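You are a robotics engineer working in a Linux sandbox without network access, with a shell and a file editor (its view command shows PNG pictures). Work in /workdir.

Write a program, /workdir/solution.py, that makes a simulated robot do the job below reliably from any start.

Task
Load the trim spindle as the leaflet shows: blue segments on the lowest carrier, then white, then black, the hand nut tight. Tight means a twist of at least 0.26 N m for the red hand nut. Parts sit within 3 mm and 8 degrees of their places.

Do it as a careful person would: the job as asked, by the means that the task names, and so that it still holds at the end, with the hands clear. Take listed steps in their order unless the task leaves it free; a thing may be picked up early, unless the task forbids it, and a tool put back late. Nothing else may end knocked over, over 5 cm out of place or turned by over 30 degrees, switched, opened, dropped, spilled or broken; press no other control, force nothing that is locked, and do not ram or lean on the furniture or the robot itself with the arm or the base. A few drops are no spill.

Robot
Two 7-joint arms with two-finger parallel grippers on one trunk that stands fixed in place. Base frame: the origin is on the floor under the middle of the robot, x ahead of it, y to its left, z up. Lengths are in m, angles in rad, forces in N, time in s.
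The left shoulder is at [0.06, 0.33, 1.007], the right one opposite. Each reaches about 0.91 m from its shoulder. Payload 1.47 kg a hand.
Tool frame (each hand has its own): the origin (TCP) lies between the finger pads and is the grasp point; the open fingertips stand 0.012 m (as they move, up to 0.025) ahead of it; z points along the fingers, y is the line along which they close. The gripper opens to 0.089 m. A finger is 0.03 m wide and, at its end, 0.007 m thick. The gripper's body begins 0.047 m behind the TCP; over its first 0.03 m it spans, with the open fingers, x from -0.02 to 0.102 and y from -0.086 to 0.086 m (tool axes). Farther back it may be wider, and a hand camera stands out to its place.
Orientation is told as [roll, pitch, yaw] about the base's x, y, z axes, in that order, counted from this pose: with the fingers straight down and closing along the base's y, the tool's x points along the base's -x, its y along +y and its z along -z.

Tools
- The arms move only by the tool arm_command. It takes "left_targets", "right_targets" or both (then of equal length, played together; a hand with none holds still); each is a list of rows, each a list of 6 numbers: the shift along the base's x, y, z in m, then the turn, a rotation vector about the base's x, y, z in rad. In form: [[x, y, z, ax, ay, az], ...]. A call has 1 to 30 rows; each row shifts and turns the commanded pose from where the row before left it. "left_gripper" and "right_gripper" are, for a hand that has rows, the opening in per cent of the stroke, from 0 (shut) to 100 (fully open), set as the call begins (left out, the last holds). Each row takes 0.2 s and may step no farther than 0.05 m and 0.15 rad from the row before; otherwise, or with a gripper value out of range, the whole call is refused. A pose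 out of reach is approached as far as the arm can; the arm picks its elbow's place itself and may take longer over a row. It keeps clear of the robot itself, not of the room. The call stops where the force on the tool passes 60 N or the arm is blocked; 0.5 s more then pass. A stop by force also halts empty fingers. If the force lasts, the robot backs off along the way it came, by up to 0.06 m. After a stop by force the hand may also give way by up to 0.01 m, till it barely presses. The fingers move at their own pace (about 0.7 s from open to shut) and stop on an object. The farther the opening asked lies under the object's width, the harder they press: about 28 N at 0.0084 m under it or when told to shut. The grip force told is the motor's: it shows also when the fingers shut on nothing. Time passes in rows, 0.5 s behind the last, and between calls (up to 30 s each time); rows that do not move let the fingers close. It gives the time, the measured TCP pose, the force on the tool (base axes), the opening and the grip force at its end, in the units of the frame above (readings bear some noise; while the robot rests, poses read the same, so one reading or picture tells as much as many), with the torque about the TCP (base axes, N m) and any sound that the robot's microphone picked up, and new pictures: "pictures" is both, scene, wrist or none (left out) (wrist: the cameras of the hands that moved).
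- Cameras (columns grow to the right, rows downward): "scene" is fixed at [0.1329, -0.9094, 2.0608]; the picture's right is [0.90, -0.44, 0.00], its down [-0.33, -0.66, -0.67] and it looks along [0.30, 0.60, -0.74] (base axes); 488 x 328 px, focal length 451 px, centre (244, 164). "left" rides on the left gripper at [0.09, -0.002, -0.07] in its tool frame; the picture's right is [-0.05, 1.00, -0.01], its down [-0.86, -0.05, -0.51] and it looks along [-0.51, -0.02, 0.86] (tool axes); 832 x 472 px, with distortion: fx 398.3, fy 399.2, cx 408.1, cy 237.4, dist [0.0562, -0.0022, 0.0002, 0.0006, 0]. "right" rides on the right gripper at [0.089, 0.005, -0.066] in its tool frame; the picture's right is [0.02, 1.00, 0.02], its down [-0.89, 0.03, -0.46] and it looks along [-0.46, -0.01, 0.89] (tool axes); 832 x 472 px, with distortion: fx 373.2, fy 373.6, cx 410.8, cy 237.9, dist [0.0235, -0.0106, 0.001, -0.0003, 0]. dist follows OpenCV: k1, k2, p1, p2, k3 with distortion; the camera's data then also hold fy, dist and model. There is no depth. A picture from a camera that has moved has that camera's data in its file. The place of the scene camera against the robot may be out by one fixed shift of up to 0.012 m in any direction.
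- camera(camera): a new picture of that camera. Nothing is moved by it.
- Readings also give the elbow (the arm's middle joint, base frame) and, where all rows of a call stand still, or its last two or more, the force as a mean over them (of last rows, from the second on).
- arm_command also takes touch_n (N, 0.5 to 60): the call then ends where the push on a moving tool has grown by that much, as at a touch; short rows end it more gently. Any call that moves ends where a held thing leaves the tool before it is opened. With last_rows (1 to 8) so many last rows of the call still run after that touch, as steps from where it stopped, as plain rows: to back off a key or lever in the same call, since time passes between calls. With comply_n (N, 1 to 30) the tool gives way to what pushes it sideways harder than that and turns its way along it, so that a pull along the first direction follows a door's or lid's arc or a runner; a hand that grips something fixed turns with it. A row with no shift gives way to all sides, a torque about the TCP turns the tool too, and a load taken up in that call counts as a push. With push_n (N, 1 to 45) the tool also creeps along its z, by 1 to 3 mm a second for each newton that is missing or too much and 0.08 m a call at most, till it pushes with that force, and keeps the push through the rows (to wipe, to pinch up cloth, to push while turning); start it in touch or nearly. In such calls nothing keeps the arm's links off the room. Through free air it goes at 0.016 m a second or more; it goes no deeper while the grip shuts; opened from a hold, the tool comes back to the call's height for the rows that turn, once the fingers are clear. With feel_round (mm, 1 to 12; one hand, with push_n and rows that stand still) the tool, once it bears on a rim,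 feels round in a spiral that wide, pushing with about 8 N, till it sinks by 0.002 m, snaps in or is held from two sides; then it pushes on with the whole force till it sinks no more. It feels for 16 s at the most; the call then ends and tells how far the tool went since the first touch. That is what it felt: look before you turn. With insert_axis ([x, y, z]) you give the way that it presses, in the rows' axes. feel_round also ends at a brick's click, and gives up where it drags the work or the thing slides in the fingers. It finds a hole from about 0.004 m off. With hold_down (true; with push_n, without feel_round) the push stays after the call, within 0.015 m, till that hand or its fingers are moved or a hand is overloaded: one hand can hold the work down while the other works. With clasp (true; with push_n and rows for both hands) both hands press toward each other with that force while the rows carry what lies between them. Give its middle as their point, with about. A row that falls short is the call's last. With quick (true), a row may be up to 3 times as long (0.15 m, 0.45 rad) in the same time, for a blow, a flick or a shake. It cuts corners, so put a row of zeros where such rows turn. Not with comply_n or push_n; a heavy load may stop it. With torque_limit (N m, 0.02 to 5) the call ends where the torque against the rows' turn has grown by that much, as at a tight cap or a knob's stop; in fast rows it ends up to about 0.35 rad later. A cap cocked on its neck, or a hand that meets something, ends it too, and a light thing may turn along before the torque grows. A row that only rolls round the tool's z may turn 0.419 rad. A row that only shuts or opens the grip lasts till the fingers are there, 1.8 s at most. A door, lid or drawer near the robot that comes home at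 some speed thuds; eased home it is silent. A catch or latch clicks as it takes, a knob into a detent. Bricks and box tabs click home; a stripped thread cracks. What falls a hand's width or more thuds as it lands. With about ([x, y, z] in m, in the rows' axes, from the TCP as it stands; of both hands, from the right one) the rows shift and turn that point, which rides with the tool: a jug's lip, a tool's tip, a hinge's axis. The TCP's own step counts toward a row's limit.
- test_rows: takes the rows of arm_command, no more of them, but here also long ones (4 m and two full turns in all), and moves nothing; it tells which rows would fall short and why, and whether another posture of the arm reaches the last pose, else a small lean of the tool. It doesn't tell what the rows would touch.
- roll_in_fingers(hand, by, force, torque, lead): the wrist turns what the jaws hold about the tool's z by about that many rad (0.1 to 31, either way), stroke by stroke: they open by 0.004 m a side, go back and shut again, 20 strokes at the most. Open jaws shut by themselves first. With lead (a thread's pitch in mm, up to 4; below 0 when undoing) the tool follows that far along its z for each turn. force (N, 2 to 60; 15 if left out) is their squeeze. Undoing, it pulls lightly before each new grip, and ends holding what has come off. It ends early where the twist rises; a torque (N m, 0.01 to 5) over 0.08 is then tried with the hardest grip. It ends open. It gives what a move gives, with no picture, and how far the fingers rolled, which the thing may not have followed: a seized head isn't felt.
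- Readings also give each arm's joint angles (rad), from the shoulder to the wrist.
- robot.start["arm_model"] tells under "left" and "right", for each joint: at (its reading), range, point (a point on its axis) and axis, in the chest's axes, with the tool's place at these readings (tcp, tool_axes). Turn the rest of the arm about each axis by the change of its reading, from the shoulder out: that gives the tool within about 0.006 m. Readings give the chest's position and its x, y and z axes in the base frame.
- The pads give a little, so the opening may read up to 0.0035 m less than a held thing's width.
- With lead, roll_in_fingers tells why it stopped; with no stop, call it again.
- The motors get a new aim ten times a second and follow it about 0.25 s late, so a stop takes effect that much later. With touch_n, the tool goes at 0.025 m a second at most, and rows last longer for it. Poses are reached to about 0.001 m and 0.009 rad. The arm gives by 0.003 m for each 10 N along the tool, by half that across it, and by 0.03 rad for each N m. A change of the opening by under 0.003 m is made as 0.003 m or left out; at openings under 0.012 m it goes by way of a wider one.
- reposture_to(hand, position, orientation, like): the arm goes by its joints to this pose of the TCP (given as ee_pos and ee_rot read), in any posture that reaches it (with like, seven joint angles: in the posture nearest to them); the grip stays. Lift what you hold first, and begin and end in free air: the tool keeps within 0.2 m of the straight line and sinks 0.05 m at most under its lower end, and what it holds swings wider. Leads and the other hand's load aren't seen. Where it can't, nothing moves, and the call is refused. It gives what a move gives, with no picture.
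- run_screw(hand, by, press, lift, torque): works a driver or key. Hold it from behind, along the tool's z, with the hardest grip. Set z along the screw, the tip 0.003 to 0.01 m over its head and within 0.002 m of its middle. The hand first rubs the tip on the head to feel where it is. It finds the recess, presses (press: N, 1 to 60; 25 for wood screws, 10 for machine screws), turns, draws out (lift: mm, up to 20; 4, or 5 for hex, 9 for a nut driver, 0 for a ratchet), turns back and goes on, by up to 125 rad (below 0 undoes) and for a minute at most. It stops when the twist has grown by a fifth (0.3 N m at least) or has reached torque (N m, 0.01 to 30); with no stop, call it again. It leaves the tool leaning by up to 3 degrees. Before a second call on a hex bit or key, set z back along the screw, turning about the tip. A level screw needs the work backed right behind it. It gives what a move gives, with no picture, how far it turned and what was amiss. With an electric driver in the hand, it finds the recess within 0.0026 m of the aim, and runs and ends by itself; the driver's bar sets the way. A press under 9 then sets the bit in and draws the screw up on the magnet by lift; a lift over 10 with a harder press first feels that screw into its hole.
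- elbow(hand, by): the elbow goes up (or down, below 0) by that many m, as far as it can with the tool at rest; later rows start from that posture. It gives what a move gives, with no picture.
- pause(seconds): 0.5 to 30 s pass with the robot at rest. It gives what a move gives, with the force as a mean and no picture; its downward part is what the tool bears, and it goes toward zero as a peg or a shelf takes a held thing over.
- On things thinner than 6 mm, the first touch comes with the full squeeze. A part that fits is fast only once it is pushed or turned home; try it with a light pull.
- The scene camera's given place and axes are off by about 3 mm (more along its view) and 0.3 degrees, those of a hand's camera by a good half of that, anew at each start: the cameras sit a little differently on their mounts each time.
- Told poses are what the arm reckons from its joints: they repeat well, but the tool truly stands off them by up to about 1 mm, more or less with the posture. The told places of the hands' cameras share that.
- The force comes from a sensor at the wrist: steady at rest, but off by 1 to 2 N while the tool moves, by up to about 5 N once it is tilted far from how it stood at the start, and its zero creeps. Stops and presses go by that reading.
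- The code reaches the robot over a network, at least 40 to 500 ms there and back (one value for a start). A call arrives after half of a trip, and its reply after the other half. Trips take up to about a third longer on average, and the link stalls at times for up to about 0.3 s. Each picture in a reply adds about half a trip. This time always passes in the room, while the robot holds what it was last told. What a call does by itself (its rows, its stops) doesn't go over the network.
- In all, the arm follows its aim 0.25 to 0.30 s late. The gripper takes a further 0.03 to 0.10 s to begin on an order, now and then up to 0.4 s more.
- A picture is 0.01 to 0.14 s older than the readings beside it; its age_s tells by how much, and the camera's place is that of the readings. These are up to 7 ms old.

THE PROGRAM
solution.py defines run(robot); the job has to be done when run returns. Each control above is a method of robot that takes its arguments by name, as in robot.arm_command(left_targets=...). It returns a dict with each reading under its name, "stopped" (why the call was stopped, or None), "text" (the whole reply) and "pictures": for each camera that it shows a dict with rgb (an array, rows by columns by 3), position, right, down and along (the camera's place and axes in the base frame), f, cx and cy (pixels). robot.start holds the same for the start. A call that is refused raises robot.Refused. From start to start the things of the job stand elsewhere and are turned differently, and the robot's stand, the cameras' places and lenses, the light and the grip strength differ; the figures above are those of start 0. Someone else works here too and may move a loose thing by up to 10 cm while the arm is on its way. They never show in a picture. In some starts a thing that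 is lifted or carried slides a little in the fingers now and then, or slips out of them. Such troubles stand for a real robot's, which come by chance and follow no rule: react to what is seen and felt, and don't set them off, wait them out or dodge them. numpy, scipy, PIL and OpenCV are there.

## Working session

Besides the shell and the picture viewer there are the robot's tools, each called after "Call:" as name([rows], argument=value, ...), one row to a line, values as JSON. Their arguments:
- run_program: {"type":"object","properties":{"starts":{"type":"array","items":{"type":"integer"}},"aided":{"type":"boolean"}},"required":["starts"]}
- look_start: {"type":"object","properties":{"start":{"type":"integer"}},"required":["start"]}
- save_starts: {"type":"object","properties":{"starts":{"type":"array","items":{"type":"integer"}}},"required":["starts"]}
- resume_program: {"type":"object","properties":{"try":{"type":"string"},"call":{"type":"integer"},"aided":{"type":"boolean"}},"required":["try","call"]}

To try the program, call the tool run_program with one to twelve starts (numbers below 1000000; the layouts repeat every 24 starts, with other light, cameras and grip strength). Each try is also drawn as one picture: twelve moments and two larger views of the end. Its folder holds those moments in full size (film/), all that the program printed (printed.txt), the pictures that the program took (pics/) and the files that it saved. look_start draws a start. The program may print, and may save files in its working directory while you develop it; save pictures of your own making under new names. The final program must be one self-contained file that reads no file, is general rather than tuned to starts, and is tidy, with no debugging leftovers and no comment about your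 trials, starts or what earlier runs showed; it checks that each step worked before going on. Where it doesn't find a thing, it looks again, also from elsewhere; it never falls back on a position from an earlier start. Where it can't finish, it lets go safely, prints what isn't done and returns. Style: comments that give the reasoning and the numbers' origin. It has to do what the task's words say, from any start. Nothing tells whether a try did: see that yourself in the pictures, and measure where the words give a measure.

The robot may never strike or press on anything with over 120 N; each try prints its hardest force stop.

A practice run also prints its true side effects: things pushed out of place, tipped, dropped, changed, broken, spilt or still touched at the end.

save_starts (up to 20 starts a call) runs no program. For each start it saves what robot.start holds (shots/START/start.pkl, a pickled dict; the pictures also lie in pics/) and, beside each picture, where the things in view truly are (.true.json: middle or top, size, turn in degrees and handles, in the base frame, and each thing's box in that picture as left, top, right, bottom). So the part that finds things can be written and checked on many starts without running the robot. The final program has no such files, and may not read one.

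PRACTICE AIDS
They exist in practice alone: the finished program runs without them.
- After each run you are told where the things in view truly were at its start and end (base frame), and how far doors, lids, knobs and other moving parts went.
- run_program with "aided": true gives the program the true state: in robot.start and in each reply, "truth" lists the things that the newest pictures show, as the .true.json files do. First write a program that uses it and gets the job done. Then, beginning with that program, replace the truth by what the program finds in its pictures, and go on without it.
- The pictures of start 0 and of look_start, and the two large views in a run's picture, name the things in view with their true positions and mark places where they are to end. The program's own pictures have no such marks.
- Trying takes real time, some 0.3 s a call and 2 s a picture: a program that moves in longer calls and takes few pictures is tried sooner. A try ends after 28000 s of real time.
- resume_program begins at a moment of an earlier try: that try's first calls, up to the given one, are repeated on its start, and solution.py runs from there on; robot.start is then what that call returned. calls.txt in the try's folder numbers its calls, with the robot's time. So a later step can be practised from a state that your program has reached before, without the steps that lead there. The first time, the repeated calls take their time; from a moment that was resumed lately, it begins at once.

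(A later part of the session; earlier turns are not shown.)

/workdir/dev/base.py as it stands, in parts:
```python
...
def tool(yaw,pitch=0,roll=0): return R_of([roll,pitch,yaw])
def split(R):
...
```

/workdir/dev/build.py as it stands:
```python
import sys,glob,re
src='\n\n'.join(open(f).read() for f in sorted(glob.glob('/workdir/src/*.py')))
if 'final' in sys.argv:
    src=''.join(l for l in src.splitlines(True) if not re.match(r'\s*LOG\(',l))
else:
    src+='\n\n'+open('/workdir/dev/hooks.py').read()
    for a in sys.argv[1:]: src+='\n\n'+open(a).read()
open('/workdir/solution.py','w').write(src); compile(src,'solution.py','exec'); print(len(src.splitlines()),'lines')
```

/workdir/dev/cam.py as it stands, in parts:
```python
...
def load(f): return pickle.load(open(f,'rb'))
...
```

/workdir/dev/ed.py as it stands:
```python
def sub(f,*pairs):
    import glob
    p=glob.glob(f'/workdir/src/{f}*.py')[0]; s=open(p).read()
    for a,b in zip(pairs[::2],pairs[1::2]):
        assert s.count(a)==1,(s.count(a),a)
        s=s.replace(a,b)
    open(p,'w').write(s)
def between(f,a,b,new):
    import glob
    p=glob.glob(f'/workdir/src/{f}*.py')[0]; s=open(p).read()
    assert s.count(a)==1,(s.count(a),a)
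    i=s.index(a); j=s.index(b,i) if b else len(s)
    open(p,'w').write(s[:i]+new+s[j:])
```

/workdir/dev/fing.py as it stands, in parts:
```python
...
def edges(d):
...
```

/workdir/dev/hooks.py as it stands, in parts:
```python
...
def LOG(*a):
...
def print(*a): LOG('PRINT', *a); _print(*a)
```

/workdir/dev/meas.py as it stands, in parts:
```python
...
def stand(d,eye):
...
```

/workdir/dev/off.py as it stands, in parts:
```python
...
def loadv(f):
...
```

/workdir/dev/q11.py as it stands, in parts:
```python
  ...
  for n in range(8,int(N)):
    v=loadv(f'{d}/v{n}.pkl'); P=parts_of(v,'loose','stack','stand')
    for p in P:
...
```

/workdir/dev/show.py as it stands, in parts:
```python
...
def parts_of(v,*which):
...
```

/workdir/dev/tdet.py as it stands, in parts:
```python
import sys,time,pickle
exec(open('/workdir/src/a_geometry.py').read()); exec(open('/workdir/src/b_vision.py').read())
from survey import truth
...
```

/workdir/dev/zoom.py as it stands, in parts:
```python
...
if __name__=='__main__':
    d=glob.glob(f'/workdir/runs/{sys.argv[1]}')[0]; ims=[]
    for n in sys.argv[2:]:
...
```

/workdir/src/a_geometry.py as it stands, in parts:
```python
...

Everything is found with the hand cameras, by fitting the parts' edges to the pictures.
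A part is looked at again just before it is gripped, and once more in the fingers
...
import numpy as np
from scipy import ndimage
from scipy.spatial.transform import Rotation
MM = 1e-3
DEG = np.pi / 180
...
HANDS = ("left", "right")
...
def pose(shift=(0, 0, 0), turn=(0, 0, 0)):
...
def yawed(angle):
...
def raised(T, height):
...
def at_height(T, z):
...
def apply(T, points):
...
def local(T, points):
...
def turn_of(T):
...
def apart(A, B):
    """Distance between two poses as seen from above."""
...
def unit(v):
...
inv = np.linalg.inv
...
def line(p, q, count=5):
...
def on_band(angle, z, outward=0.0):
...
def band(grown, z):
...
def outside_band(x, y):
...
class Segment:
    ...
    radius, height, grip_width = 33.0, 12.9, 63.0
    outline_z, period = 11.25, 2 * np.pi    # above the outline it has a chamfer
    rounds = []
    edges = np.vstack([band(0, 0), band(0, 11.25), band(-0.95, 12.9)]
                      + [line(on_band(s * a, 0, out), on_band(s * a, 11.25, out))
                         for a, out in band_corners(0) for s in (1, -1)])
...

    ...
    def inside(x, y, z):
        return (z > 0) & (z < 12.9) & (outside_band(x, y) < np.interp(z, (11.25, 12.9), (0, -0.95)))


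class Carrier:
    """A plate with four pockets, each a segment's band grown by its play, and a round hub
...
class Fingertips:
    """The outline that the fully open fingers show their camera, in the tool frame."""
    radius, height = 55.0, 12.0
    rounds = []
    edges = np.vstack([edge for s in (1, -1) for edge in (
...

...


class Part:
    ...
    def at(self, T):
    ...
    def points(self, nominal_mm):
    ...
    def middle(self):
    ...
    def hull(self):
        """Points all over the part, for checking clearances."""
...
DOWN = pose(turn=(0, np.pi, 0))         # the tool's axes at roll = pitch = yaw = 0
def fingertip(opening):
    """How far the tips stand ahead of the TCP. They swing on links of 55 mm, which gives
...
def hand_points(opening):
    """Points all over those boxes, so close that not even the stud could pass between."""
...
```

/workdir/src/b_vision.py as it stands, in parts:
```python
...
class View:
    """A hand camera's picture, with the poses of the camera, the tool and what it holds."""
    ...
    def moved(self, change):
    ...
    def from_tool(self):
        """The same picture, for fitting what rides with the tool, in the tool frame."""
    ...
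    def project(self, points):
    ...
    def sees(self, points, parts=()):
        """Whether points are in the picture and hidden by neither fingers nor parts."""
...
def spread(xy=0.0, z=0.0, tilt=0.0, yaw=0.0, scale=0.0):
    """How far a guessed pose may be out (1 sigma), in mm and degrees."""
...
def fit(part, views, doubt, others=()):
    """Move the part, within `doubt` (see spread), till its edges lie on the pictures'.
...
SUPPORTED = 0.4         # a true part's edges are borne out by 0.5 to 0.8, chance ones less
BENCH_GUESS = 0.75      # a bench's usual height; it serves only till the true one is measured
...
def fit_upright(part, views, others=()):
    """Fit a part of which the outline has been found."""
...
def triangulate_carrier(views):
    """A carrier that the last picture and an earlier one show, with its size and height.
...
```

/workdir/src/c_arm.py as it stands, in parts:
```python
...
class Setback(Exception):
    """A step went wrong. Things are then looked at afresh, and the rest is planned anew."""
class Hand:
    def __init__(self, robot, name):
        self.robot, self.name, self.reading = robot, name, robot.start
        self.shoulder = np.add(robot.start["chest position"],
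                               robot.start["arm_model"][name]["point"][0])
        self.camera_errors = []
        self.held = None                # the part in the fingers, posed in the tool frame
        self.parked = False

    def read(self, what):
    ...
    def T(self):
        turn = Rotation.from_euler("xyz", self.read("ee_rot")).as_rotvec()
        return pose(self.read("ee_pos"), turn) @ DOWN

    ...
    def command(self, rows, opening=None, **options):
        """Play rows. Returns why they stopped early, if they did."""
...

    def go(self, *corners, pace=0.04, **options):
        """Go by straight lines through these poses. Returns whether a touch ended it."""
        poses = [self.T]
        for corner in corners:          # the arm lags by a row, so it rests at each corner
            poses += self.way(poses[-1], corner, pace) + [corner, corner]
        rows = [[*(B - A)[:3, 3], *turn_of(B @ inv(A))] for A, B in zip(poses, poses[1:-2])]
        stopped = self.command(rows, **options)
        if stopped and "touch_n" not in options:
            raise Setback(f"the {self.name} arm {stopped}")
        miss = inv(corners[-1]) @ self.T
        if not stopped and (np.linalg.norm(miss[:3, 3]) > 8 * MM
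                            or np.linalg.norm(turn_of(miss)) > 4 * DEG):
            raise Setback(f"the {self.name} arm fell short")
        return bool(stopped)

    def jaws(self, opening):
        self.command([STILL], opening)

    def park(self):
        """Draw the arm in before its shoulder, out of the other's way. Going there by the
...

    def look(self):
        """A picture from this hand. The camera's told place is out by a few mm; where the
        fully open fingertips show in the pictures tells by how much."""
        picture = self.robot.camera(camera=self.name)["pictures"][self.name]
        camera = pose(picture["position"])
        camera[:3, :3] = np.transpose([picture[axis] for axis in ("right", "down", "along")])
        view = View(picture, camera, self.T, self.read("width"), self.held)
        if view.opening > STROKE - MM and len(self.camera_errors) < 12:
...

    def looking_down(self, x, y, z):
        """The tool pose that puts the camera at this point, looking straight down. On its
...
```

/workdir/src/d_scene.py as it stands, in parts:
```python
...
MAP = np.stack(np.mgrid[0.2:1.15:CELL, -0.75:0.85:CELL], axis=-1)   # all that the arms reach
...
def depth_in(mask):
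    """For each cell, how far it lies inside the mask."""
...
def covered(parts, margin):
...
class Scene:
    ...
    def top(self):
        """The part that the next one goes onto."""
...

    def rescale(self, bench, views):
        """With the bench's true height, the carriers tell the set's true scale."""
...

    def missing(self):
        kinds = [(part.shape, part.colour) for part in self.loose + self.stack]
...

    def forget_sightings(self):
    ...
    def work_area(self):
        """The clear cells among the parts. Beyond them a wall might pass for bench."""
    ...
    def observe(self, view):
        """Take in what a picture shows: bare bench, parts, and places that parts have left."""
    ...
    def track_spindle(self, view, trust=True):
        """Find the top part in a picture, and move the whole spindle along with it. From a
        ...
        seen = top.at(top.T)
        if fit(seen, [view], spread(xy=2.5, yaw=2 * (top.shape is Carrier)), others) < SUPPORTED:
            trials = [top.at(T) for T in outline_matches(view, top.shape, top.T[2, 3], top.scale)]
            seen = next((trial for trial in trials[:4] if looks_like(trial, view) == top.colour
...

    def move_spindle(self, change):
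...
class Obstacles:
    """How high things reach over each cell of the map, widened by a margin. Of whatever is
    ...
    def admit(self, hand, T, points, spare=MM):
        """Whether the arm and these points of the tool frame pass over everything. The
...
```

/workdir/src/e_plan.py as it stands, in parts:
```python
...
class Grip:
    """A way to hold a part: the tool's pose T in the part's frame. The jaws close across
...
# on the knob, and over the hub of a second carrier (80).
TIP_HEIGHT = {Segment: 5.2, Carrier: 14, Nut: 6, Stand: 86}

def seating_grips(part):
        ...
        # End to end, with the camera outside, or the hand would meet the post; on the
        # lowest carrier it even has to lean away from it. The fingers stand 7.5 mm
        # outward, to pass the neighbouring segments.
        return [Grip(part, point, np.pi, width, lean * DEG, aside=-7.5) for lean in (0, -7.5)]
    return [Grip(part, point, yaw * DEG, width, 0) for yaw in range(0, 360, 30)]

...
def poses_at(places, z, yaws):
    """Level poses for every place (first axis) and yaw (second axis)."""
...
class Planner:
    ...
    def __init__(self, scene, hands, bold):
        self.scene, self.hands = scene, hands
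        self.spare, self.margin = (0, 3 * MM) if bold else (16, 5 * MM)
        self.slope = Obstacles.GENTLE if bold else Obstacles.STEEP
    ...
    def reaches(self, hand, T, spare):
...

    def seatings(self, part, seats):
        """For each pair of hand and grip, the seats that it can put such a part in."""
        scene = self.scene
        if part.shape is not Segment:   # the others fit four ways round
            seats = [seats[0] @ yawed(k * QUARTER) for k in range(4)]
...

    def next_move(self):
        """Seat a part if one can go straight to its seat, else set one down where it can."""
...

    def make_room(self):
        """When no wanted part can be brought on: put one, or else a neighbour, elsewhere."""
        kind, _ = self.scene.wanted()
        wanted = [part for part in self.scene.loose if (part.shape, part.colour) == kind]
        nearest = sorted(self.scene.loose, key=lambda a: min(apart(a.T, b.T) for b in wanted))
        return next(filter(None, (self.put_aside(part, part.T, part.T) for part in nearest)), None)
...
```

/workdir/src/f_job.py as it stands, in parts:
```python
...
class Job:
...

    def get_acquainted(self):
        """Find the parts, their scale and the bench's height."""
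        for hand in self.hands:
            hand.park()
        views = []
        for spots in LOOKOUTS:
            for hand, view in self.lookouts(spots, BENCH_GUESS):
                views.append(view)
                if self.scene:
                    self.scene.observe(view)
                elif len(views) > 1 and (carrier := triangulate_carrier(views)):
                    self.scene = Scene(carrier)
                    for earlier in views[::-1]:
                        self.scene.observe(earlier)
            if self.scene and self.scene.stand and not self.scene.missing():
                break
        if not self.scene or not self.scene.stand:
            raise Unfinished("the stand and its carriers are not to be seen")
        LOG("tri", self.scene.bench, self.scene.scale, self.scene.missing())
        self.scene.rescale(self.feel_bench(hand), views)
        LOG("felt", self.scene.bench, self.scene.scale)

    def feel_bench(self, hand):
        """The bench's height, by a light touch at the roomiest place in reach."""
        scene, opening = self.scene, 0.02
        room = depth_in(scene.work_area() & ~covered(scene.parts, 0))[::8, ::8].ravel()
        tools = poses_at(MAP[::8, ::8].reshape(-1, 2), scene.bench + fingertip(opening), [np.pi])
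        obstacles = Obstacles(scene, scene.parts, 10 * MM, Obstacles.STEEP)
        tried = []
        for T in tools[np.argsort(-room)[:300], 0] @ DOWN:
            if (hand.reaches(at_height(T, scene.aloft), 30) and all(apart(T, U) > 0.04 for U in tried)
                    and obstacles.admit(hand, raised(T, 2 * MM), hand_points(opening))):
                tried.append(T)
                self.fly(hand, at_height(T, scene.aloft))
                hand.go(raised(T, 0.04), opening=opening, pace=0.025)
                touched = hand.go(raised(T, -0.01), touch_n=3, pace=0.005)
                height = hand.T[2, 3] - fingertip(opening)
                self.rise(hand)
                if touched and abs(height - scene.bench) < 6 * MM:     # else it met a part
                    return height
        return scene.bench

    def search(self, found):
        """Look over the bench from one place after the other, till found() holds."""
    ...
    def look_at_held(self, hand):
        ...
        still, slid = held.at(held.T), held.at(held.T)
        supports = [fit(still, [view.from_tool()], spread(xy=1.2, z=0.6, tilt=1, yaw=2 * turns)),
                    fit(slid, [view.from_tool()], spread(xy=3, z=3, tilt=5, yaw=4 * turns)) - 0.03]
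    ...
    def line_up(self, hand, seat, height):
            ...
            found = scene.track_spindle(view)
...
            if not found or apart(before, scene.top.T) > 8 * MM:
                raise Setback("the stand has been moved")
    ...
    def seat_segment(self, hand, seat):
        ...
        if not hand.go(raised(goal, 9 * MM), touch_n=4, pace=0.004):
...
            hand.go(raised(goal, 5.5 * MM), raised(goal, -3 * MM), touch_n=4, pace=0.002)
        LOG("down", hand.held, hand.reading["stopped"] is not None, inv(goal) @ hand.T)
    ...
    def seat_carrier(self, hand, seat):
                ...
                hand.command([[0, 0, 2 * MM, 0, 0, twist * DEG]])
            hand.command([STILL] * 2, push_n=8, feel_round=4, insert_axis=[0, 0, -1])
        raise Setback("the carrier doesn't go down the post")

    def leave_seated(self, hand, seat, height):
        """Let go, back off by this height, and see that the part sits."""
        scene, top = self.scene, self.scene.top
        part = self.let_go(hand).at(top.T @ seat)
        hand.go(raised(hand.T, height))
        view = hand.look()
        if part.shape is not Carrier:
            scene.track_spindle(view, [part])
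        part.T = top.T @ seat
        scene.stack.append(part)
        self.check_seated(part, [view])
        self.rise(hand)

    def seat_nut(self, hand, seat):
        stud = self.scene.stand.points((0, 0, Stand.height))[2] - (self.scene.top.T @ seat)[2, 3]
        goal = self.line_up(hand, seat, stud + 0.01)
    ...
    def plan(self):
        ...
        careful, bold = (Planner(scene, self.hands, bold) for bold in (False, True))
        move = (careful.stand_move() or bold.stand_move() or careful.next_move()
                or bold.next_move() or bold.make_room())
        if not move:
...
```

View /workdir/dev/m1.png

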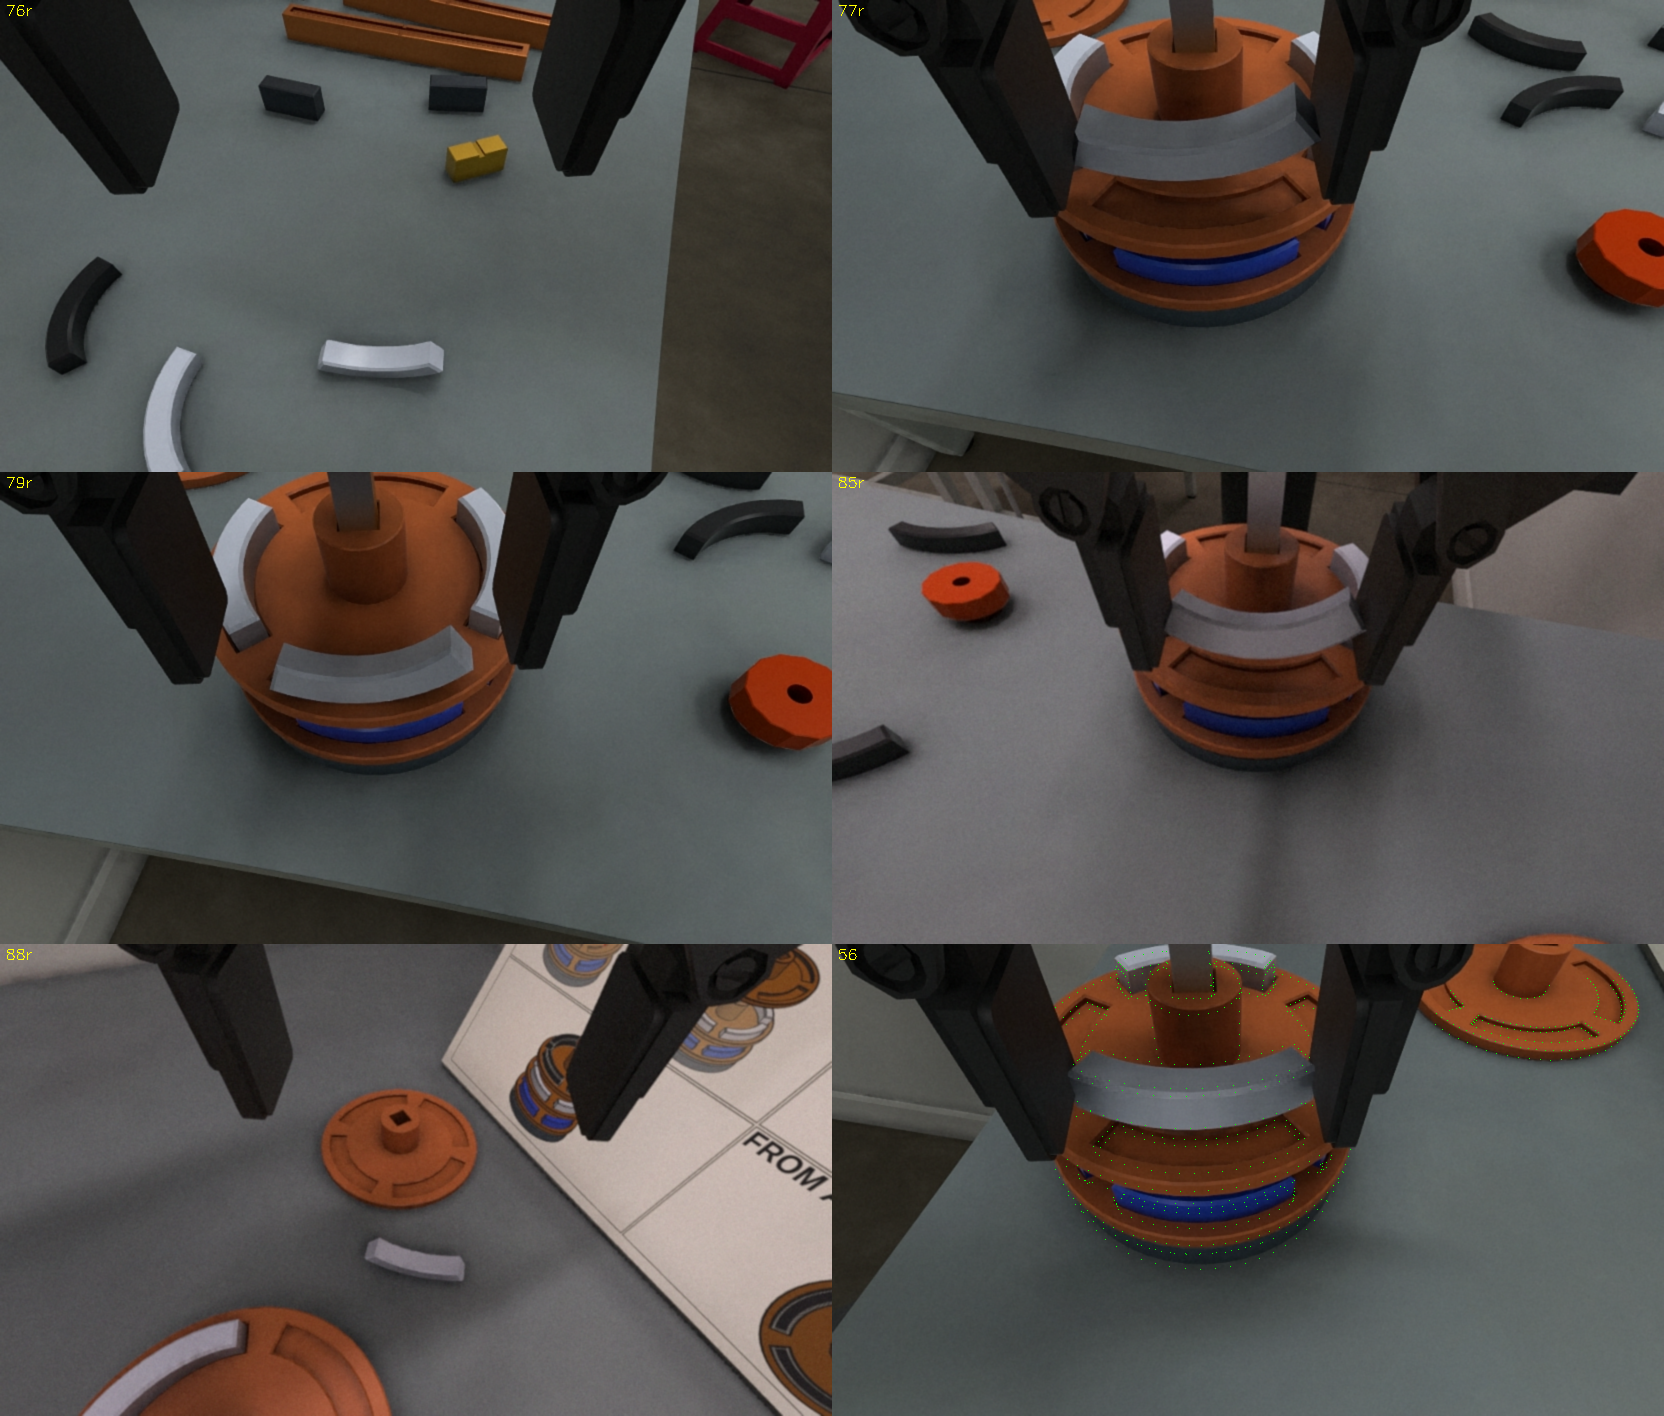

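```bash
cd /workdir/dev && awk '$2>573 && $2<590' ../runs/012_start3/calls.txt; cat > q12.py <<'EOF'
from zoom import *
d=glob.glob('/workdir/runs/'+sys.argv[1])[0]; s=int(d.split('start')[1]); N=int(sys.argv[2])
st=pickle.load(open(f'/workdir/shots/{s}/start.pkl','rb')); told={}
for h in HANDS:
    P=st['pictures'][h]; C=pose(P['position']); C[:3,:3]=np.transpose([P[a] for a in ('right','down','along')]); H=Hand(type('R',(),{'start':st}),h); told[h]=(P['f'],inv(H.T)@C)
I=[]; objs=[]; tips={h:[] for h in HANDS}; used={}
for n in range(0,N):
    v=loadv(f'{d}/v{n}.pkl'); h=min(HANDS,key=lambda h:abs(told[h][0]-v.focal[0])); used[h]=inv(v.tool)@v.camera
    P=parts_of(v if n>8 else loadv(f'{d}/v8.pkl'),'loose','stack','stand'); L=parts_of(v if n>8 else loadv(f'{d}/v8.pkl'),'loose')
    for p in P[:len(L)]:
        o=[q for q in P if q is not p and apart(q.T,p.T)<.2]
        if p.shape is Carrier and v.sees(p.hull(),o).mean()>.75 and np.linalg.norm(p.middle()-v.camera[:3,3])<.5 and fit(p,[v],spread(xy=3,yaw=2),o)>.45:
            k=next((i for i,q in enumerate(objs) if apart(q.T,p.T)<.01),None)
            if k is None: objs.append(p); k=len(objs)-1
            # own best fit in this picture -> measured edge places
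            q=p.at(p.T); su=fit(q,[v],spread(xy=2,z=3,tilt=1,yaw=1),o); seen=v.sees(q.points(Carrier.edges[:,:3]),[q,*o]); E=Carrier.edges[seen]
            px=v.project(q.points(E[:,:3])); ac=unit(v.project(q.points(E[:,:3]+.01*E[:,3:]))-px)[:,::-1]*(-1,1)
            I.append((h,k,v,E[:,:3],px,ac,n))
from scipy.optimize import least_squares
def res(x,per=False):
    R=[]
    for h,k,v,E,px,ac,n in I:
        c=x[6*HANDS.index(h):][:6]; C=told[h][1].copy(); C[:3,3]+=c[:3]*MM; C[:3,:3]=pose(turn=c[3:]*DEG)[:3,:3]@C[:3,:3]; v.camera=v.tool@C
        o=x[14+3*k:][:3]; p=objs[k].at(pose((o[0]*MM,o[1]*MM,x[12]*MM))@objs[k].T@yawed(o[2]*DEG)); p.scale*=1+x[13]/100
        r=((v.project(p.points(E))-px)*ac).sum(1)*np.linalg.norm(p.middle()-v.camera[:3,3])/v.focal[0]/MM; R.append(r/len(r)**.5)
    if per: return [np.linalg.norm(r) for r in R]
    return np.r_[np.concatenate(R)/.3,x[:12]/np.tile([3,3,3,.3,.3,.3],2),x[12]/.3]
r=least_squares(res,np.zeros(14+3*len(objs)),diff_step=None,x_scale=1); x=r.x
print(len(I),len(objs),'dz',x[12].round(2),'dscale%',x[13].round(2),objs[0].scale)
for i,h in enumerate(HANDS): print(h,sum(a[0]==h for a in I),'BA',x[6*i:6*i+6],'tips',(used[h]-told[h][1])[:3,3]*1e3,'rms',np.round([b for a,b in zip(I,res(x,True)) if a[0]==h],1)[:30])
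EOF
(OMP_NUM_THREADS=1 python q12.py 012_start3 80 & OMP_NUM_THREADS=1 python q12.py 011_start0 85; wait;  OMP_NUM_THREADS=1 python q12.py 012_start1 32)
```

```text
276 573.7 s arm_command
277 578.5 s arm_command
278 578.7 s camera
279 581.3 s arm_command
280 582.9 s arm_command
281 584.6 s arm_command
282 586.6 s arm_command
283 587.4 s arm_command
36 3 dz 0.11 dscale% -0.05 0.982012237344817
left 36 BA [ 0.649 -0.096 -2.03   0.157 -0.1   -0.044] tips [ 0.864 -0.198 -2.468] rms [0.4 0.5 0.2 0.6 0.6 0.1 0.1 0.2 0.3 0.2 0.2 0.2 0.3 0.1 0.2 0.2 0.2 0.3 0.4 0.1 0.2 0.2 0.1 0.2 0.1 0.2 0.3 0.5 0.2 0.4]
right 0 BA [-0. -0. -0. -0. -0. -0.] tips [-0.396  0.341 -1.755] rms []
44 3 dz 0.34 dscale% -0.1 0.992965622945791
left 37 BA [-1.512 -1.047 -0.658  0.043  0.007 -0.014] tips [-1.886 -1.309 -0.97 ] rms [0.3 0.3 0.4 0.2 0.2 0.3 0.2 0.2 0.3 0.4 0.2 0.2 0.3 0.2 0.3 0.2 0.3 0.4 0.2 0.4 0.3 0.8 0.3 0.3 0.3 0.4 0.6 0.4 0.6 0.5]
right 7 BA [-0.388 -0.463  1.539 -0.2    0.404 -0.259] tips [1.354 1.144 2.809] rms [0.4 1.  0.2 0.7 0.7 0.7 0.6]
25 3 dz 0.12 dscale% -0.17 1.017355410281668
left 25 BA [-1.254 -0.718  0.02  -0.11  -0.027 -0.419] tips [-1.253  0.181  0.637] rms [0.2 0.1 0.3 0.3 0.3 0.2 0.2 0.1 0.3 0.5 0.3 0.3 0.1 0.5 0.4 0.2 0.1 0.3 0.6 0.3 0.1 0.3 0.1 0.5 0.3]
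right 0 BA [-0. -0. -0. -0.  0.  0.] tips [-0.96   1.282  1.427] rms []
```

```bash
cd /workdir/dev && cat > q13.py <<'EOF'
from zoom import *
d=glob.glob('/workdir/runs/'+sys.argv[1])[0]
for n in sys.argv[2:]:
    v=loadv(f'{d}/v{n}.pkl'); P=parts_of(v,'stack','stand'); top=([P[-1]]+[p for p in P if p.shape is Carrier])[-1]; o=[p for p in P if p is not top]; out=[]
    for sp in (spread(xy=2.5,yaw=2),spread(xy=4,yaw=2),spread(xy=2.5,yaw=2,z=2)):
        q=top.at(top.T); su=fit(q,[v],sp,o); out+=[round(su,2),((q.T-top.T)[:3,3]*1e3).round(1)]
    print(n,round(v.faint,1),*out)
EOF
python q13.py 012_start3 17 23 28 33 41 51 56 63 77 85 108
```

```text
17 5.0 0.42 [0.2 0.8 0. ] 0.42 [0.2 0.8 0. ] 0.48 [0.3 0.2 0.5]
23 5.0 0.51 [-0.5 -0.5  0. ] 0.51 [-0.5 -0.4  0. ] 0.51 [-0.7 -0.5  0.1]
28 5.0 0.48 [-1.1 -2.5  0. ] 0.48 [-1.2 -2.5  0. ] 0.63 [-1.7 -1.   1.4]
33 5.0 0.51 [-2.   1.5  0. ] 0.51 [-2.   1.5  0. ] 0.55 [-1.2  1.8  0.7]
41 5.0 0.43 [-1.2  1.5  0. ] 0.44 [-1.2  1.5  0. ] 0.54 [-1.   0.1  1.1]
51 5.0 0.44 [ 0.  -1.1  0. ] 0.44 [-0.  -1.1  0. ] 0.59 [-0.2 -0.   1.2]
56 5.0 0.39 [-0.2  2.6  0. ] 0.39 [-0.2  2.6  0. ] 0.45 [0.1 1.7 1. ]
63 5.0 0.42 [-0.1  3.   0. ] 0.42 [-0.1  3.   0. ] 0.49 [0.1 2.1 0.9]
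77 5.0 0.42 [ 0.6 -0.5  0. ] 0.43 [ 0.6 -0.4  0. ] 0.5 [-0.2 -0.7  0.7]
85 5.0 0.37 [-1.4 -0.9  0. ] 0.37 [-1.5 -0.9  0. ] 0.55 [-0.1 -0.9  1.3]
108 5.0 0.49 [ 0.1 -0.1  0. ] 0.49 [ 0.1 -0.1  0. ] 0.51 [-0.2 -0.2  0.2]
```

```bash
cd /workdir/dev && python - <<'EOF'
from ed import *
sub('a','''    outline_z, period = 11.25, 2 * np.pi    # above the outline it has a chamfer
    rounds = []
    edges = np.vstack([band(0, 0), band(0, 11.25), band(-0.95, 12.9)]
                      + [line(on_band(s * a, 0, out), on_band(s * a, 11.25, out))''','''    outline_z, period = 11.25, 2 * np.pi    # both its flat sides have a chamfer
    rounds = []
    edges = np.vstack([band(-0.95, 0), band(0, 1.65), band(0, 11.25), band(-0.95, 12.9)]
                      + [line(on_band(s * a, 0, out), on_band(s * a, 12.9, out))''',
'''        return (z > 0) & (z < 12.9) & (outside_band(x, y) < np.interp(z, (11.25, 12.9), (0, -0.95)))''',
'''        chamfer = np.interp(z, (0, 1.65, 11.25, 12.9), (0.95, 0, 0, 0.95))
        return (z > 0) & (z < 12.9) & (outside_band(x, y) < -chamfer)''')
sub('c','''        self.camera_errors = []
''','''        self.mount = np.eye(4)          # the camera's true pose, in its told one
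        self.sag = 0.0                  # how much lower the tool is than the arm reckons
''','''        return pose(self.read("ee_pos"), turn) @ DOWN''','''        return raised(pose(self.read("ee_pos"), turn), -self.sag) @ DOWN''')
between('c','    def look(self):','    def looking_down','''    def look(self):
        picture = self.robot.camera(camera=self.name)["pictures"][self.name]
        camera = raised(pose(picture["position"]), -self.sag)
        camera[:3, :3] = np.transpose([picture[axis] for axis in ("right", "down", "along")])
        return View(picture, camera @ self.mount, self.T, self.read("width"), self.held)

''')
between('c','    def go(self','    def jaws','''    def go(self, *corners, pace=0.04, **options):
        """Go by straight lines through these poses. Returns whether a touch ended it."""
        for _ in range(2):              # rows count from the aim, which a push leaves astray
            poses = [self.T]
            for corner in corners:      # the arm lags by a row, so it rests at each corner
                poses += self.way(poses[-1], corner, pace) + [corner, corner]
            rows = [[*(B - A)[:3, 3], *turn_of(B @ inv(A))] for A, B in zip(poses, poses[1:-2])]
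            stopped = self.command(rows, **options)
            if stopped and "touch_n" not in options:
                raise Setback(f"the {self.name} arm {stopped}")
            corners, miss = corners[-1:], inv(corners[-1]) @ self.T
            if stopped or (np.linalg.norm(miss[:3, 3]) < 5 * MM
                           and np.linalg.norm(turn_of(miss)) < 3 * DEG):
                return bool(stopped)
            LOG("short", miss)
        raise Setback(f"the {self.name} arm fell short")

''')
open('/workdir/src/b_vision.py','a').write('''

def true_mount(views, parts):
    """Where a camera truly is, in its told pose: there, the pictures agree best on where
    the parts lie, and show the fingertips where the hand has them."""
    sightings, tips = [], []
    for view in views:
        for index, part in enumerate(parts):
            seen = part.at(part.T)
            if (apart(part.T, view.camera) < 0.3 and view.sees(part.hull()).mean() > 0.9
                    and fit_upright(seen, [view]) > SUPPORTED):
                sightings.append((index, view.camera, local(view.camera, seen.middle()),
                                  seen.middle()[2]))
        seen = Part(Fingertips, np.eye(4), 1)
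        if fit(seen, [view.from_tool()], spread(xy=2, z=2)) > 0.6:
            tips.append(local(view.from_tool().camera, seen.points(Fingertips.middle)))
    if not sightings:
        return np.eye(4)
    indices, cameras, bearings, heights = map(np.array, zip(*sightings))
    alike = indices[:, None] == indices

    def mount(x):                       # x counts in the errors that the robot's data name
        return pose(x[:3] * 2 * MM, x[3:] * 0.2 * DEG)

    def misfits(x):
        true = cameras @ mount(x)
        rays = np.einsum("nij,nj->ni", true[:, :3, :3], bearings)
        spots = true[:, :2, 3] + rays[:, :2] * ((heights - true[:, 2, 3]) / rays[:, 2])[:, None]
        scatter = spots - alike @ spots / alike.sum(1)[:, None]
        tip = Fingertips.middle
        if tips:
            tip = apply(views[0].from_tool().camera @ mount(x), np.median(tips, axis=0)) / MM
        return np.r_[scatter.ravel() / MM, np.subtract(tip, Fingertips.middle) / 0.4, x]

    best = optimize.least_squares(misfits, np.zeros(6), loss="soft_l1").x
    LOG("mount", len(sightings), len(tips), mount(best), misfits(0 * best)[:-9].std(), misfits(best)[:-9].std(), misfits(best)[-9:-6] * 0.4)
    return mount(best)
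''')
sub('a','from scipy import ndimage','from scipy import ndimage, optimize','''    radius, height = 55.0, 12.0
''','''    radius, height, middle = 55.0, 12.0, (0, 0, 11)
''')
sub('d','''        if fit(seen, [view], spread(xy=2.5, yaw=2 * (top.shape is Carrier)), others) < SUPPORTED:
''','''        # The arm's reckoning is out by up to 1 mm, with the posture, in height too.
        support = fit(seen, [view], spread(xy=3, z=trust, yaw=2 * (top.shape is Carrier)), others)
        LOG("track", support, inv(top.T) @ seen.T) if trust else 0
        if support < SUPPORTED - 0.04:
''')
between('f','    def get_acquainted(self):','    def search(','''    def get_acquainted(self):
        """Find the parts, their scale and the bench's height, and true up the cameras."""
        for hand in self.hands:
            hand.park()
        looks = []
        for spots in LOOKOUTS:
            for hand, view in self.lookouts(spots, BENCH_GUESS):
                looks.append((hand, view))
                views = [view for _, view in looks]
                if self.scene:
                    self.scene.observe(view)
                elif len(views) > 1 and (carrier := triangulate_carrier(views)):
                    self.scene = Scene(carrier)
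                    for earlier in views[::-1]:
                        self.scene.observe(earlier)
            if self.scene and self.scene.stand and not self.scene.missing():
                break
        scene = self.scene
        if not scene or not scene.stand:
            raise Unfinished("the stand and its carriers are not to be seen")
        LOG("tri", self.scene.bench, self.scene.scale, self.scene.missing())
        first, second = sorted(self.hands, key=lambda hand: hand.parked)
        for hand in first, second:
            height = self.feel_bench(hand)
            if hand is first:
                scene.set_bench(height)
            hand.sag = height - scene.bench
            own = [view.moved(pose((0, 0, -hand.sag))) for by, view in looks if by is hand]
            own += self.look_around(hand)
            hand.mount = true_mount(own, scene.loose)
            for view in own:
                view.camera = view.camera @ hand.mount
            looks = [look for look in looks if look[0] is not hand] + [(hand, view) for view in own]
        scene.rescale([view for _, view in looks])
        scene.forget_sightings()
        LOG("felt", self.scene.bench, self.scene.scale, second.sag)

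    def feel_bench(self, hand):
        """The bench's height, by a light touch at the roomiest place in reach."""
        scene, opening = self.scene, 0.02
        room = depth_in(scene.work_area() & ~covered(scene.parts, 0))[::8, ::8].ravel()
        tools = poses_at(MAP[::8, ::8].reshape(-1, 2), scene.bench + fingertip(opening), [np.pi])
        obstacles = Obstacles(scene, scene.parts, 10 * MM, Obstacles.STEEP)
        tried = []
        for T in tools[np.argsort(-room)[:300], 0] @ DOWN:
            if (hand.reaches(at_height(T, scene.aloft), 30) and all(apart(T, U) > 0.04 for U in tried)
                    and obstacles.admit(hand, raised(T, 2 * MM), hand_points(opening))):
                tried.append(T)
                self.fly(hand, at_height(T, scene.aloft))
                hand.go(raised(T, 0.04), opening=opening, pace=0.025)
                touched = hand.go(raised(T, -0.012), touch_n=3, pace=0.005)
                height = hand.T[2, 3] - fingertip(opening)
                self.rise(hand)
                if touched and height < scene.bench + 8 * MM:      # else it met a part
                    return height
        raise Unfinished("the bench is not to be felt")

    def look_around(self, hand):
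        """Pictures of the thickest crowd of parts in easy reach, from three sides."""
        scene = self.scene
        places = np.array([part.T[:2, 3] for part in scene.loose])
        crowd = np.exp(-np.linalg.norm(places[:, None] - places, axis=2) / 0.1).sum(1)
        way = places - hand.shoulder[:2]
        way = way[np.argmax(crowd - 20 * (np.linalg.norm(way, axis=1) - 0.6).clip(0))]
        spot = *(hand.shoulder[:2] + way * min(1, 0.6 / np.linalg.norm(way))), scene.aloft
        views = []
        for turn in (-2, 0, 2):
            self.fly(hand, pose(spot, (0, 0, np.arctan2(-way[1], -way[0]) + turn)) @ DOWN)
            views.append(hand.look())
        return views

''')
between('d','    def rescale(','    def missing','''    def set_bench(self, height):
        self.bench = height
        for part in self.parts:
            part.T = at_height(part.T, height)

    def rescale(self, views):
        """With the bench's height known, the carriers tell the set's scale."""
        scales = []
        for part in self.loose:
            showing = [view for view in views if view.sees(part.hull()).mean() > 0.9]
            if part.shape is Carrier and fit(part, showing, spread(xy=3, scale=0.01)) > SUPPORTED:
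                scales.append(part.scale)
        self.scale = np.median(scales or [self.scale])
        for part in self.parts:
            part.scale = self.scale

''')
sub('f','''            LOG("top", scene.top, found, inv(before) @ scene.top.T)
''','','''            LOG("at9", hand.held, "", inv(goal) @ hand.T)
''','')
between('f','    def leave_seated(','    def seat_nut','''    def leave_seated(self, hand, seat, height):
        """Let go, back off by this height, and see that the part sits."""
        scene, seated = self.scene, self.scene.top.T @ seat
        part = self.let_go(hand)
        if apart(part.T, seated) > 3 * MM:      # feeling for the seat has dragged the stand
            scene.move_spindle(pose((*(part.T - seated)[:2, 3], 0)))
        part.T = scene.top.T @ seat
        scene.stack.append(part)
        hand.go(raised(hand.T, height))
        view = hand.look()
        scene.track_spindle(view)
        self.check_seated(part, [view])
        self.rise(hand)

''')
sub('e','Segment: 5.2,','Segment: 5.6,','''The fingers stand 7.5 mm
''','''The fingers stand 5 mm
''','aside=-7.5) for lean in (0, -7.5)]','aside=-5) for lean in (0, -9)]')
between('e','    def next_move(','    def make_room','''    def wanted_parts(self):
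        kind, _ = self.scene.wanted()
        parts = [part for part in self.scene.loose if (part.shape, part.colour) == kind]
        return sorted(parts, key=lambda part: apart(part.T, self.scene.stand.T))

    def seat_one(self):
        """The easiest move that takes a part straight to its seat."""
        parts = self.wanted_parts()
        seatings = self.seatings(parts[0])
        moves = [Move(part, hand, grip, seat, None) for part in parts
                 for hand, grip in self.takes(part, seatings) for seat in seatings[hand, grip]]
        return min(moves, key=self.effort, default=None)

    def ready_one(self):
        """Set a part down where it can be taken straight to its seat."""
        parts = self.wanted_parts()
        takers = list(self.seatings(parts[0]))
        return takers and next(filter(None, (self.shift(part, takers) for part in parts)), None)

''')
sub('e','''    def seatings(self, part, seats):
        """For each pair of hand and grip, the seats that it can put such a part in."""
        scene = self.scene
''','''    def seatings(self, part):
        """For each pair of hand and grip, the seats that it can put a wanted part in."""
        scene, (_, seats) = self.scene, self.scene.wanted()
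''','''        kind, _ = self.scene.wanted()
        wanted = [part for part in self.scene.loose if (part.shape, part.colour) == kind]
        nearest''','''        wanted = self.wanted_parts()
        nearest''','(0, 3 * MM) if bold','(3, 3 * MM) if bold')
sub('f','''careful.next_move()
                or bold.next_move() or bold.make_room())''','''careful.seat_one() or bold.seat_one()
                or careful.ready_one() or bold.ready_one() or bold.make_room())''')
EOF
cat >> hooks.py <<'EOF'
_calls = open('calls_log.txt', 'w')
class _Proxy:
    def __init__(s, r): s._r = r; s._n = 0
    def __getattr__(s, k):
        f = getattr(s._r, k)
        if k in ('start', 'Refused'): return f
        def g(**kw):
            s._n += 1
            h = kw.get('hand') or kw.get('camera') or ('left' if 'left_targets' in kw else 'right')
            d = {a: (f'{len(b)}x{np.round(np.sum(b,0)*[1e3,1e3,1e3,57.3,57.3,57.3],1).tolist()}' if a.endswith('targets') else b) for a, b in kw.items() if a not in ('like','hand','position','orientation')}
            try: r = f(**kw)
            except Exception as e:
                _calls.write(f'{s._n} {k} {d} REFUSED {e}\n'); raise
            if k != 'camera':
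                _calls.write(f'{s._n} {r.get("clock")} {k[:3]} {d} -> {np.round(np.array(r[h+"_ee_pos"])*1e3,1)} {np.round(np.array(r[h+"_ee_rot"])*57.3,1)} F{r[h+"_force"]} T{r[h+"_wrist_torque"]} w{r[h+"_width"]} g{r[h+"_gripper_force"]} {r["stopped"] or ""}'
                             + (' TEXT ' + r['text'].replace('\n', ' | ') if 'push_n' in kw or k.startswith('roll') or 'thud' in r['text'] else '') + '\n'); _calls.flush()
            return r
        return g
_run = run
def run(robot): _run(_Proxy(robot))
EOF
cat > x_grip.py <<'EOF'
def _run(robot):
    job = Job(robot); job.get_acquainted(); sc = job.scene
    P = Planner(sc, job.hands, False)
    for aside in (-5, -8, -10, -12):
        ch = [(p, h, g) for p in sc.loose if p.shape is Segment for h, g in P.takes(p, P.either_hand([Grip(p, (0, 0, 5.6), np.pi, 63, 0, aside=aside)]))]
        p, h, g = min(ch, key=lambda c: c[1].parked); T = p.T
        try:
            job.take(Move(p, h, g, None, None)); LOG('aside', aside, inv(g.T) @ inv(h.held.T), h.read('width'))
            h.go(raised(h.T, 0.02)); job.look_at_held(h)
            for k in range(3):
                h.go(raised(h.T, 0.03), h.T, raised(h.T, 0.03), h.T); h.reading = robot.pause(seconds=8); job.look_at_held(h); LOG(h.read('width'))
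            job.set_down(h, T)
        except Setback as e:
            LOG(e); job.rise(h)
EOF
python build.py x_grip.py
```

```text
1792 lines
```

Call:
run_program(starts=[3], aided=true)

```text
start 3: the program ran to its end; ended at 314 s after 125 calls; force stops 0; side effects: none; picture: runs/013_start3/film.png
truly, at the start (base frame, m): spindle stand middle [0.733, 0.073, 0.795], turned -107.0 degrees; trim carrier middle [0.607, 0.204, 0.748], turned -100.0 degrees; blue trim segment middle [0.721, -0.312, 0.739], turned -84.0 degrees; blue trim segment middle [0.537, -0.296, 0.739], turned -78.0 degrees; blue trim segment middle [0.613, -0.301, 0.739], turned -53.0 degrees; blue trim segment middle [0.788, -0.314, 0.739], turned 117.0 degrees; trim carrier middle [0.766, 0.216, 0.748], turned -92.0 degrees; white trim segment middle [0.646, -0.048, 0.739], turned -97.0 degrees; white trim segment middle [0.558, -0.037, 0.739], turned 66.0 degrees; white trim segment middle [0.693, -0.163, 0.739], turned -62.0 degrees; white trim segment middle [0.589, -0.163, 0.739], turned 33.0 degrees; trim carrier middle [0.736, 0.373, 0.748], turned -102.0 degrees; black trim segment middle [0.531, -0.144, 0.739], turned -72.0 degrees; black trim segment middle [0.692, -0.098, 0.739], turned -67.0 degrees; black trim segment middle [0.769, -0.195, 0.739], turned -69.0 degrees; black trim segment middle [0.744, -0.091, 0.739], turned 58.0 degrees
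truly, at the end (base frame, m): spindle stand middle [0.733, 0.073, 0.795], turned -107.0 degrees; trim carrier middle [0.607, 0.204, 0.748], turned -100.0 degrees; blue trim segment middle [0.721, -0.312, 0.739], turned -84.0 degrees; blue trim segment middle [0.537, -0.296, 0.739], turned -78.0 degrees; blue trim segment middle [0.611, -0.3, 0.739], turned -53.0 degrees; blue trim segment middle [0.788, -0.314, 0.739], turned 117.0 degrees; trim carrier middle [0.766, 0.216, 0.748], turned -92.0 degrees; white trim segment middle [0.644, -0.046, 0.739], turned -98.0 degrees; white trim segment middle [0.559, -0.037, 0.739], turned 67.0 degrees; white trim segment middle [0.693, -0.163, 0.739], turned -62.0 degrees; white trim segment middle [0.589, -0.163, 0.739], turned 33.0 degrees; black trim segment middle [0.531, -0.144, 0.739], turned -72.0 degrees; black trim segment middle [0.692, -0.098, 0.739], turned -67.0 degrees; black trim segment middle [0.769, -0.195, 0.739], turned -69.0 degrees; black trim segment middle [0.744, -0.091, 0.739], turned 58.0 degrees; red hand nut middle [0.559, 0.105, 0.742], turned -121.0 degrees
```

```bash
cd /workdir && cut -c1-150 runs/013_start3/log.txt
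```

```text
  41.2 v7 tri 0.7316 0.9927 []
  67.2 v10 mount 59 7 [ 0.2 -2.2  0.8]mm [ 0.1  0.1 -0.3]deg 1.767 0.4243 [-0.47  0.17 -0.37]
  96.1 v13 mount 38 7 [-1.9  1.7 -0.6]mm [-0.1  0.1 -0.1]deg 1.46 0.4561 [-0.3   0.28  0.07]
  96.1 v13 felt 0.7314 0.9923 0.0009
 110.4 v14 aside -5 [ 0.4  0.2 -1.4]mm [ 0.4 -0.  -0.3]deg 0.0626
 111.3 v15 held blue segment [0.64 0.61] [-0.2 -0.1  0.5]mm [ 0.2 -1.3  0. ]deg
 122.7 v16 held blue segment [0.66 0.63] [-0.4 -0.1 -0. ]mm [ 0.2 -0.5 -0.2]deg
 122.7 v16 0.0626
 134.3 v17 held blue segment [0.65 0.62] [ 0.1  0.3 -0. ]mm [ 0.1 -0.1 -0.2]deg
 134.3 v17 0.0626
 145.9 v18 held blue segment [0.65 0.61] [0.4 0.3 0.2]mm [ 0.1 -0.  -0. ]deg
 145.9 v18 0.0626
 148.3 v19 held blue segment [0.63 0.6 ] [-0.4 -0.3  0.2]mm [ 0.  -0.  -0.1]deg
 163.8 v20 aside -8 [ 0.1  0.  -0.4]mm [ 0.1 -0.2 -0.1]deg 0.0626
 164.6 v21 held white segment [0.5  0.48] [ 0.9 -0.1  0.4]mm [ 0.1 -1.1  0.2]deg
 176.2 v22 held white segment [0.5  0.47] [-0.1  0.  -0.2]mm [ 0.1 -0.5 -0.3]deg
 176.2 v22 0.0626
 187.8 v23 held white segment [0.49 0.46] [ 0.  -0.1  0. ]mm [-0.  -0.1 -0. ]deg
 187.8 v23 0.0626
 199.3 v24 held white segment [0.52 0.49] [-0.1 -0.  -0.1]mm [ 0.1 -0.1 -0.1]deg
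 199.3 v24 0.0626
 201.7 v25 held white segment [0.54 0.51] [0.1 0.1 0.1]mm [0.  0.  0.1]deg
 216.0 v26 aside -10 [-0.1  0.  -0.4]mm [ 0.  -0.1  0.1]deg 0.0626
 216.8 v27 held blue segment [0.66 0.63] [-0.  -0.2  0.4]mm [-0.2 -1.2 -0.3]deg
 228.3 v28 held blue segment [0.68 0.63] [ 0.5  0.1 -0. ]mm [-0.  -0.3  0.1]deg
 228.3 v28 0.0626
 239.8 v29 held blue segment [0.66 0.62] [-0.2  0.   0.2]mm [-0.  -0.1 -0. ]deg
 239.8 v29 0.0626
 251.4 v30 held blue segment [0.66 0.62] [ 0.2  0.1 -0. ]mm [ 0. -0. -0.]deg
 251.4 v30 0.0626
 253.6 v31 held blue segment [0.65 0.62] [ 0.   0.1 -0. ]mm [-0.  -0.  -0.1]deg
 270.6 v32 aside -12 [-0.5  0.  -0.8]mm [ 0.1 -0.1 -0. ]deg 0.0626
 271.4 v33 held white segment [0.7  0.67] [ 0.2 -0.7  0.3]mm [-0.1 -1.3 -0.1]deg
 282.9 v34 held white segment [0.7  0.66] [0.2 0.1 0.2]mm [ 0.  -0.5  0.1]deg
 282.9 v34 0.0626
 294.5 v35 held white segment [0.71 0.68] [ 0.2 -0.1 -0. ]mm [-0.  -0.2  0. ]deg
 294.5 v35 0.0626
 306.0 v36 held white segment [0.7  0.67] [0.1 0.  0. ]mm [ 0. -0.  0.]deg
 306.0 v36 0.0626
 309.0 v37 held white segment [0.72 0.68] [0.1 0.4 0. ]mm [-0.  -0.  -0.1]deg
```

```bash
cd /workdir/dev && python - <<'EOF'
from ed import *
sub('f','spread(xy=1.2, z=0.6, tilt=1, yaw=2 * turns)','spread(xy=1.2, z=0.5, tilt=0.5, yaw=2 * turns)','push_n=8, feel_round=4','push_n=8, feel_round=3')
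EOF
python build.py
```

```text
1776 lines
```

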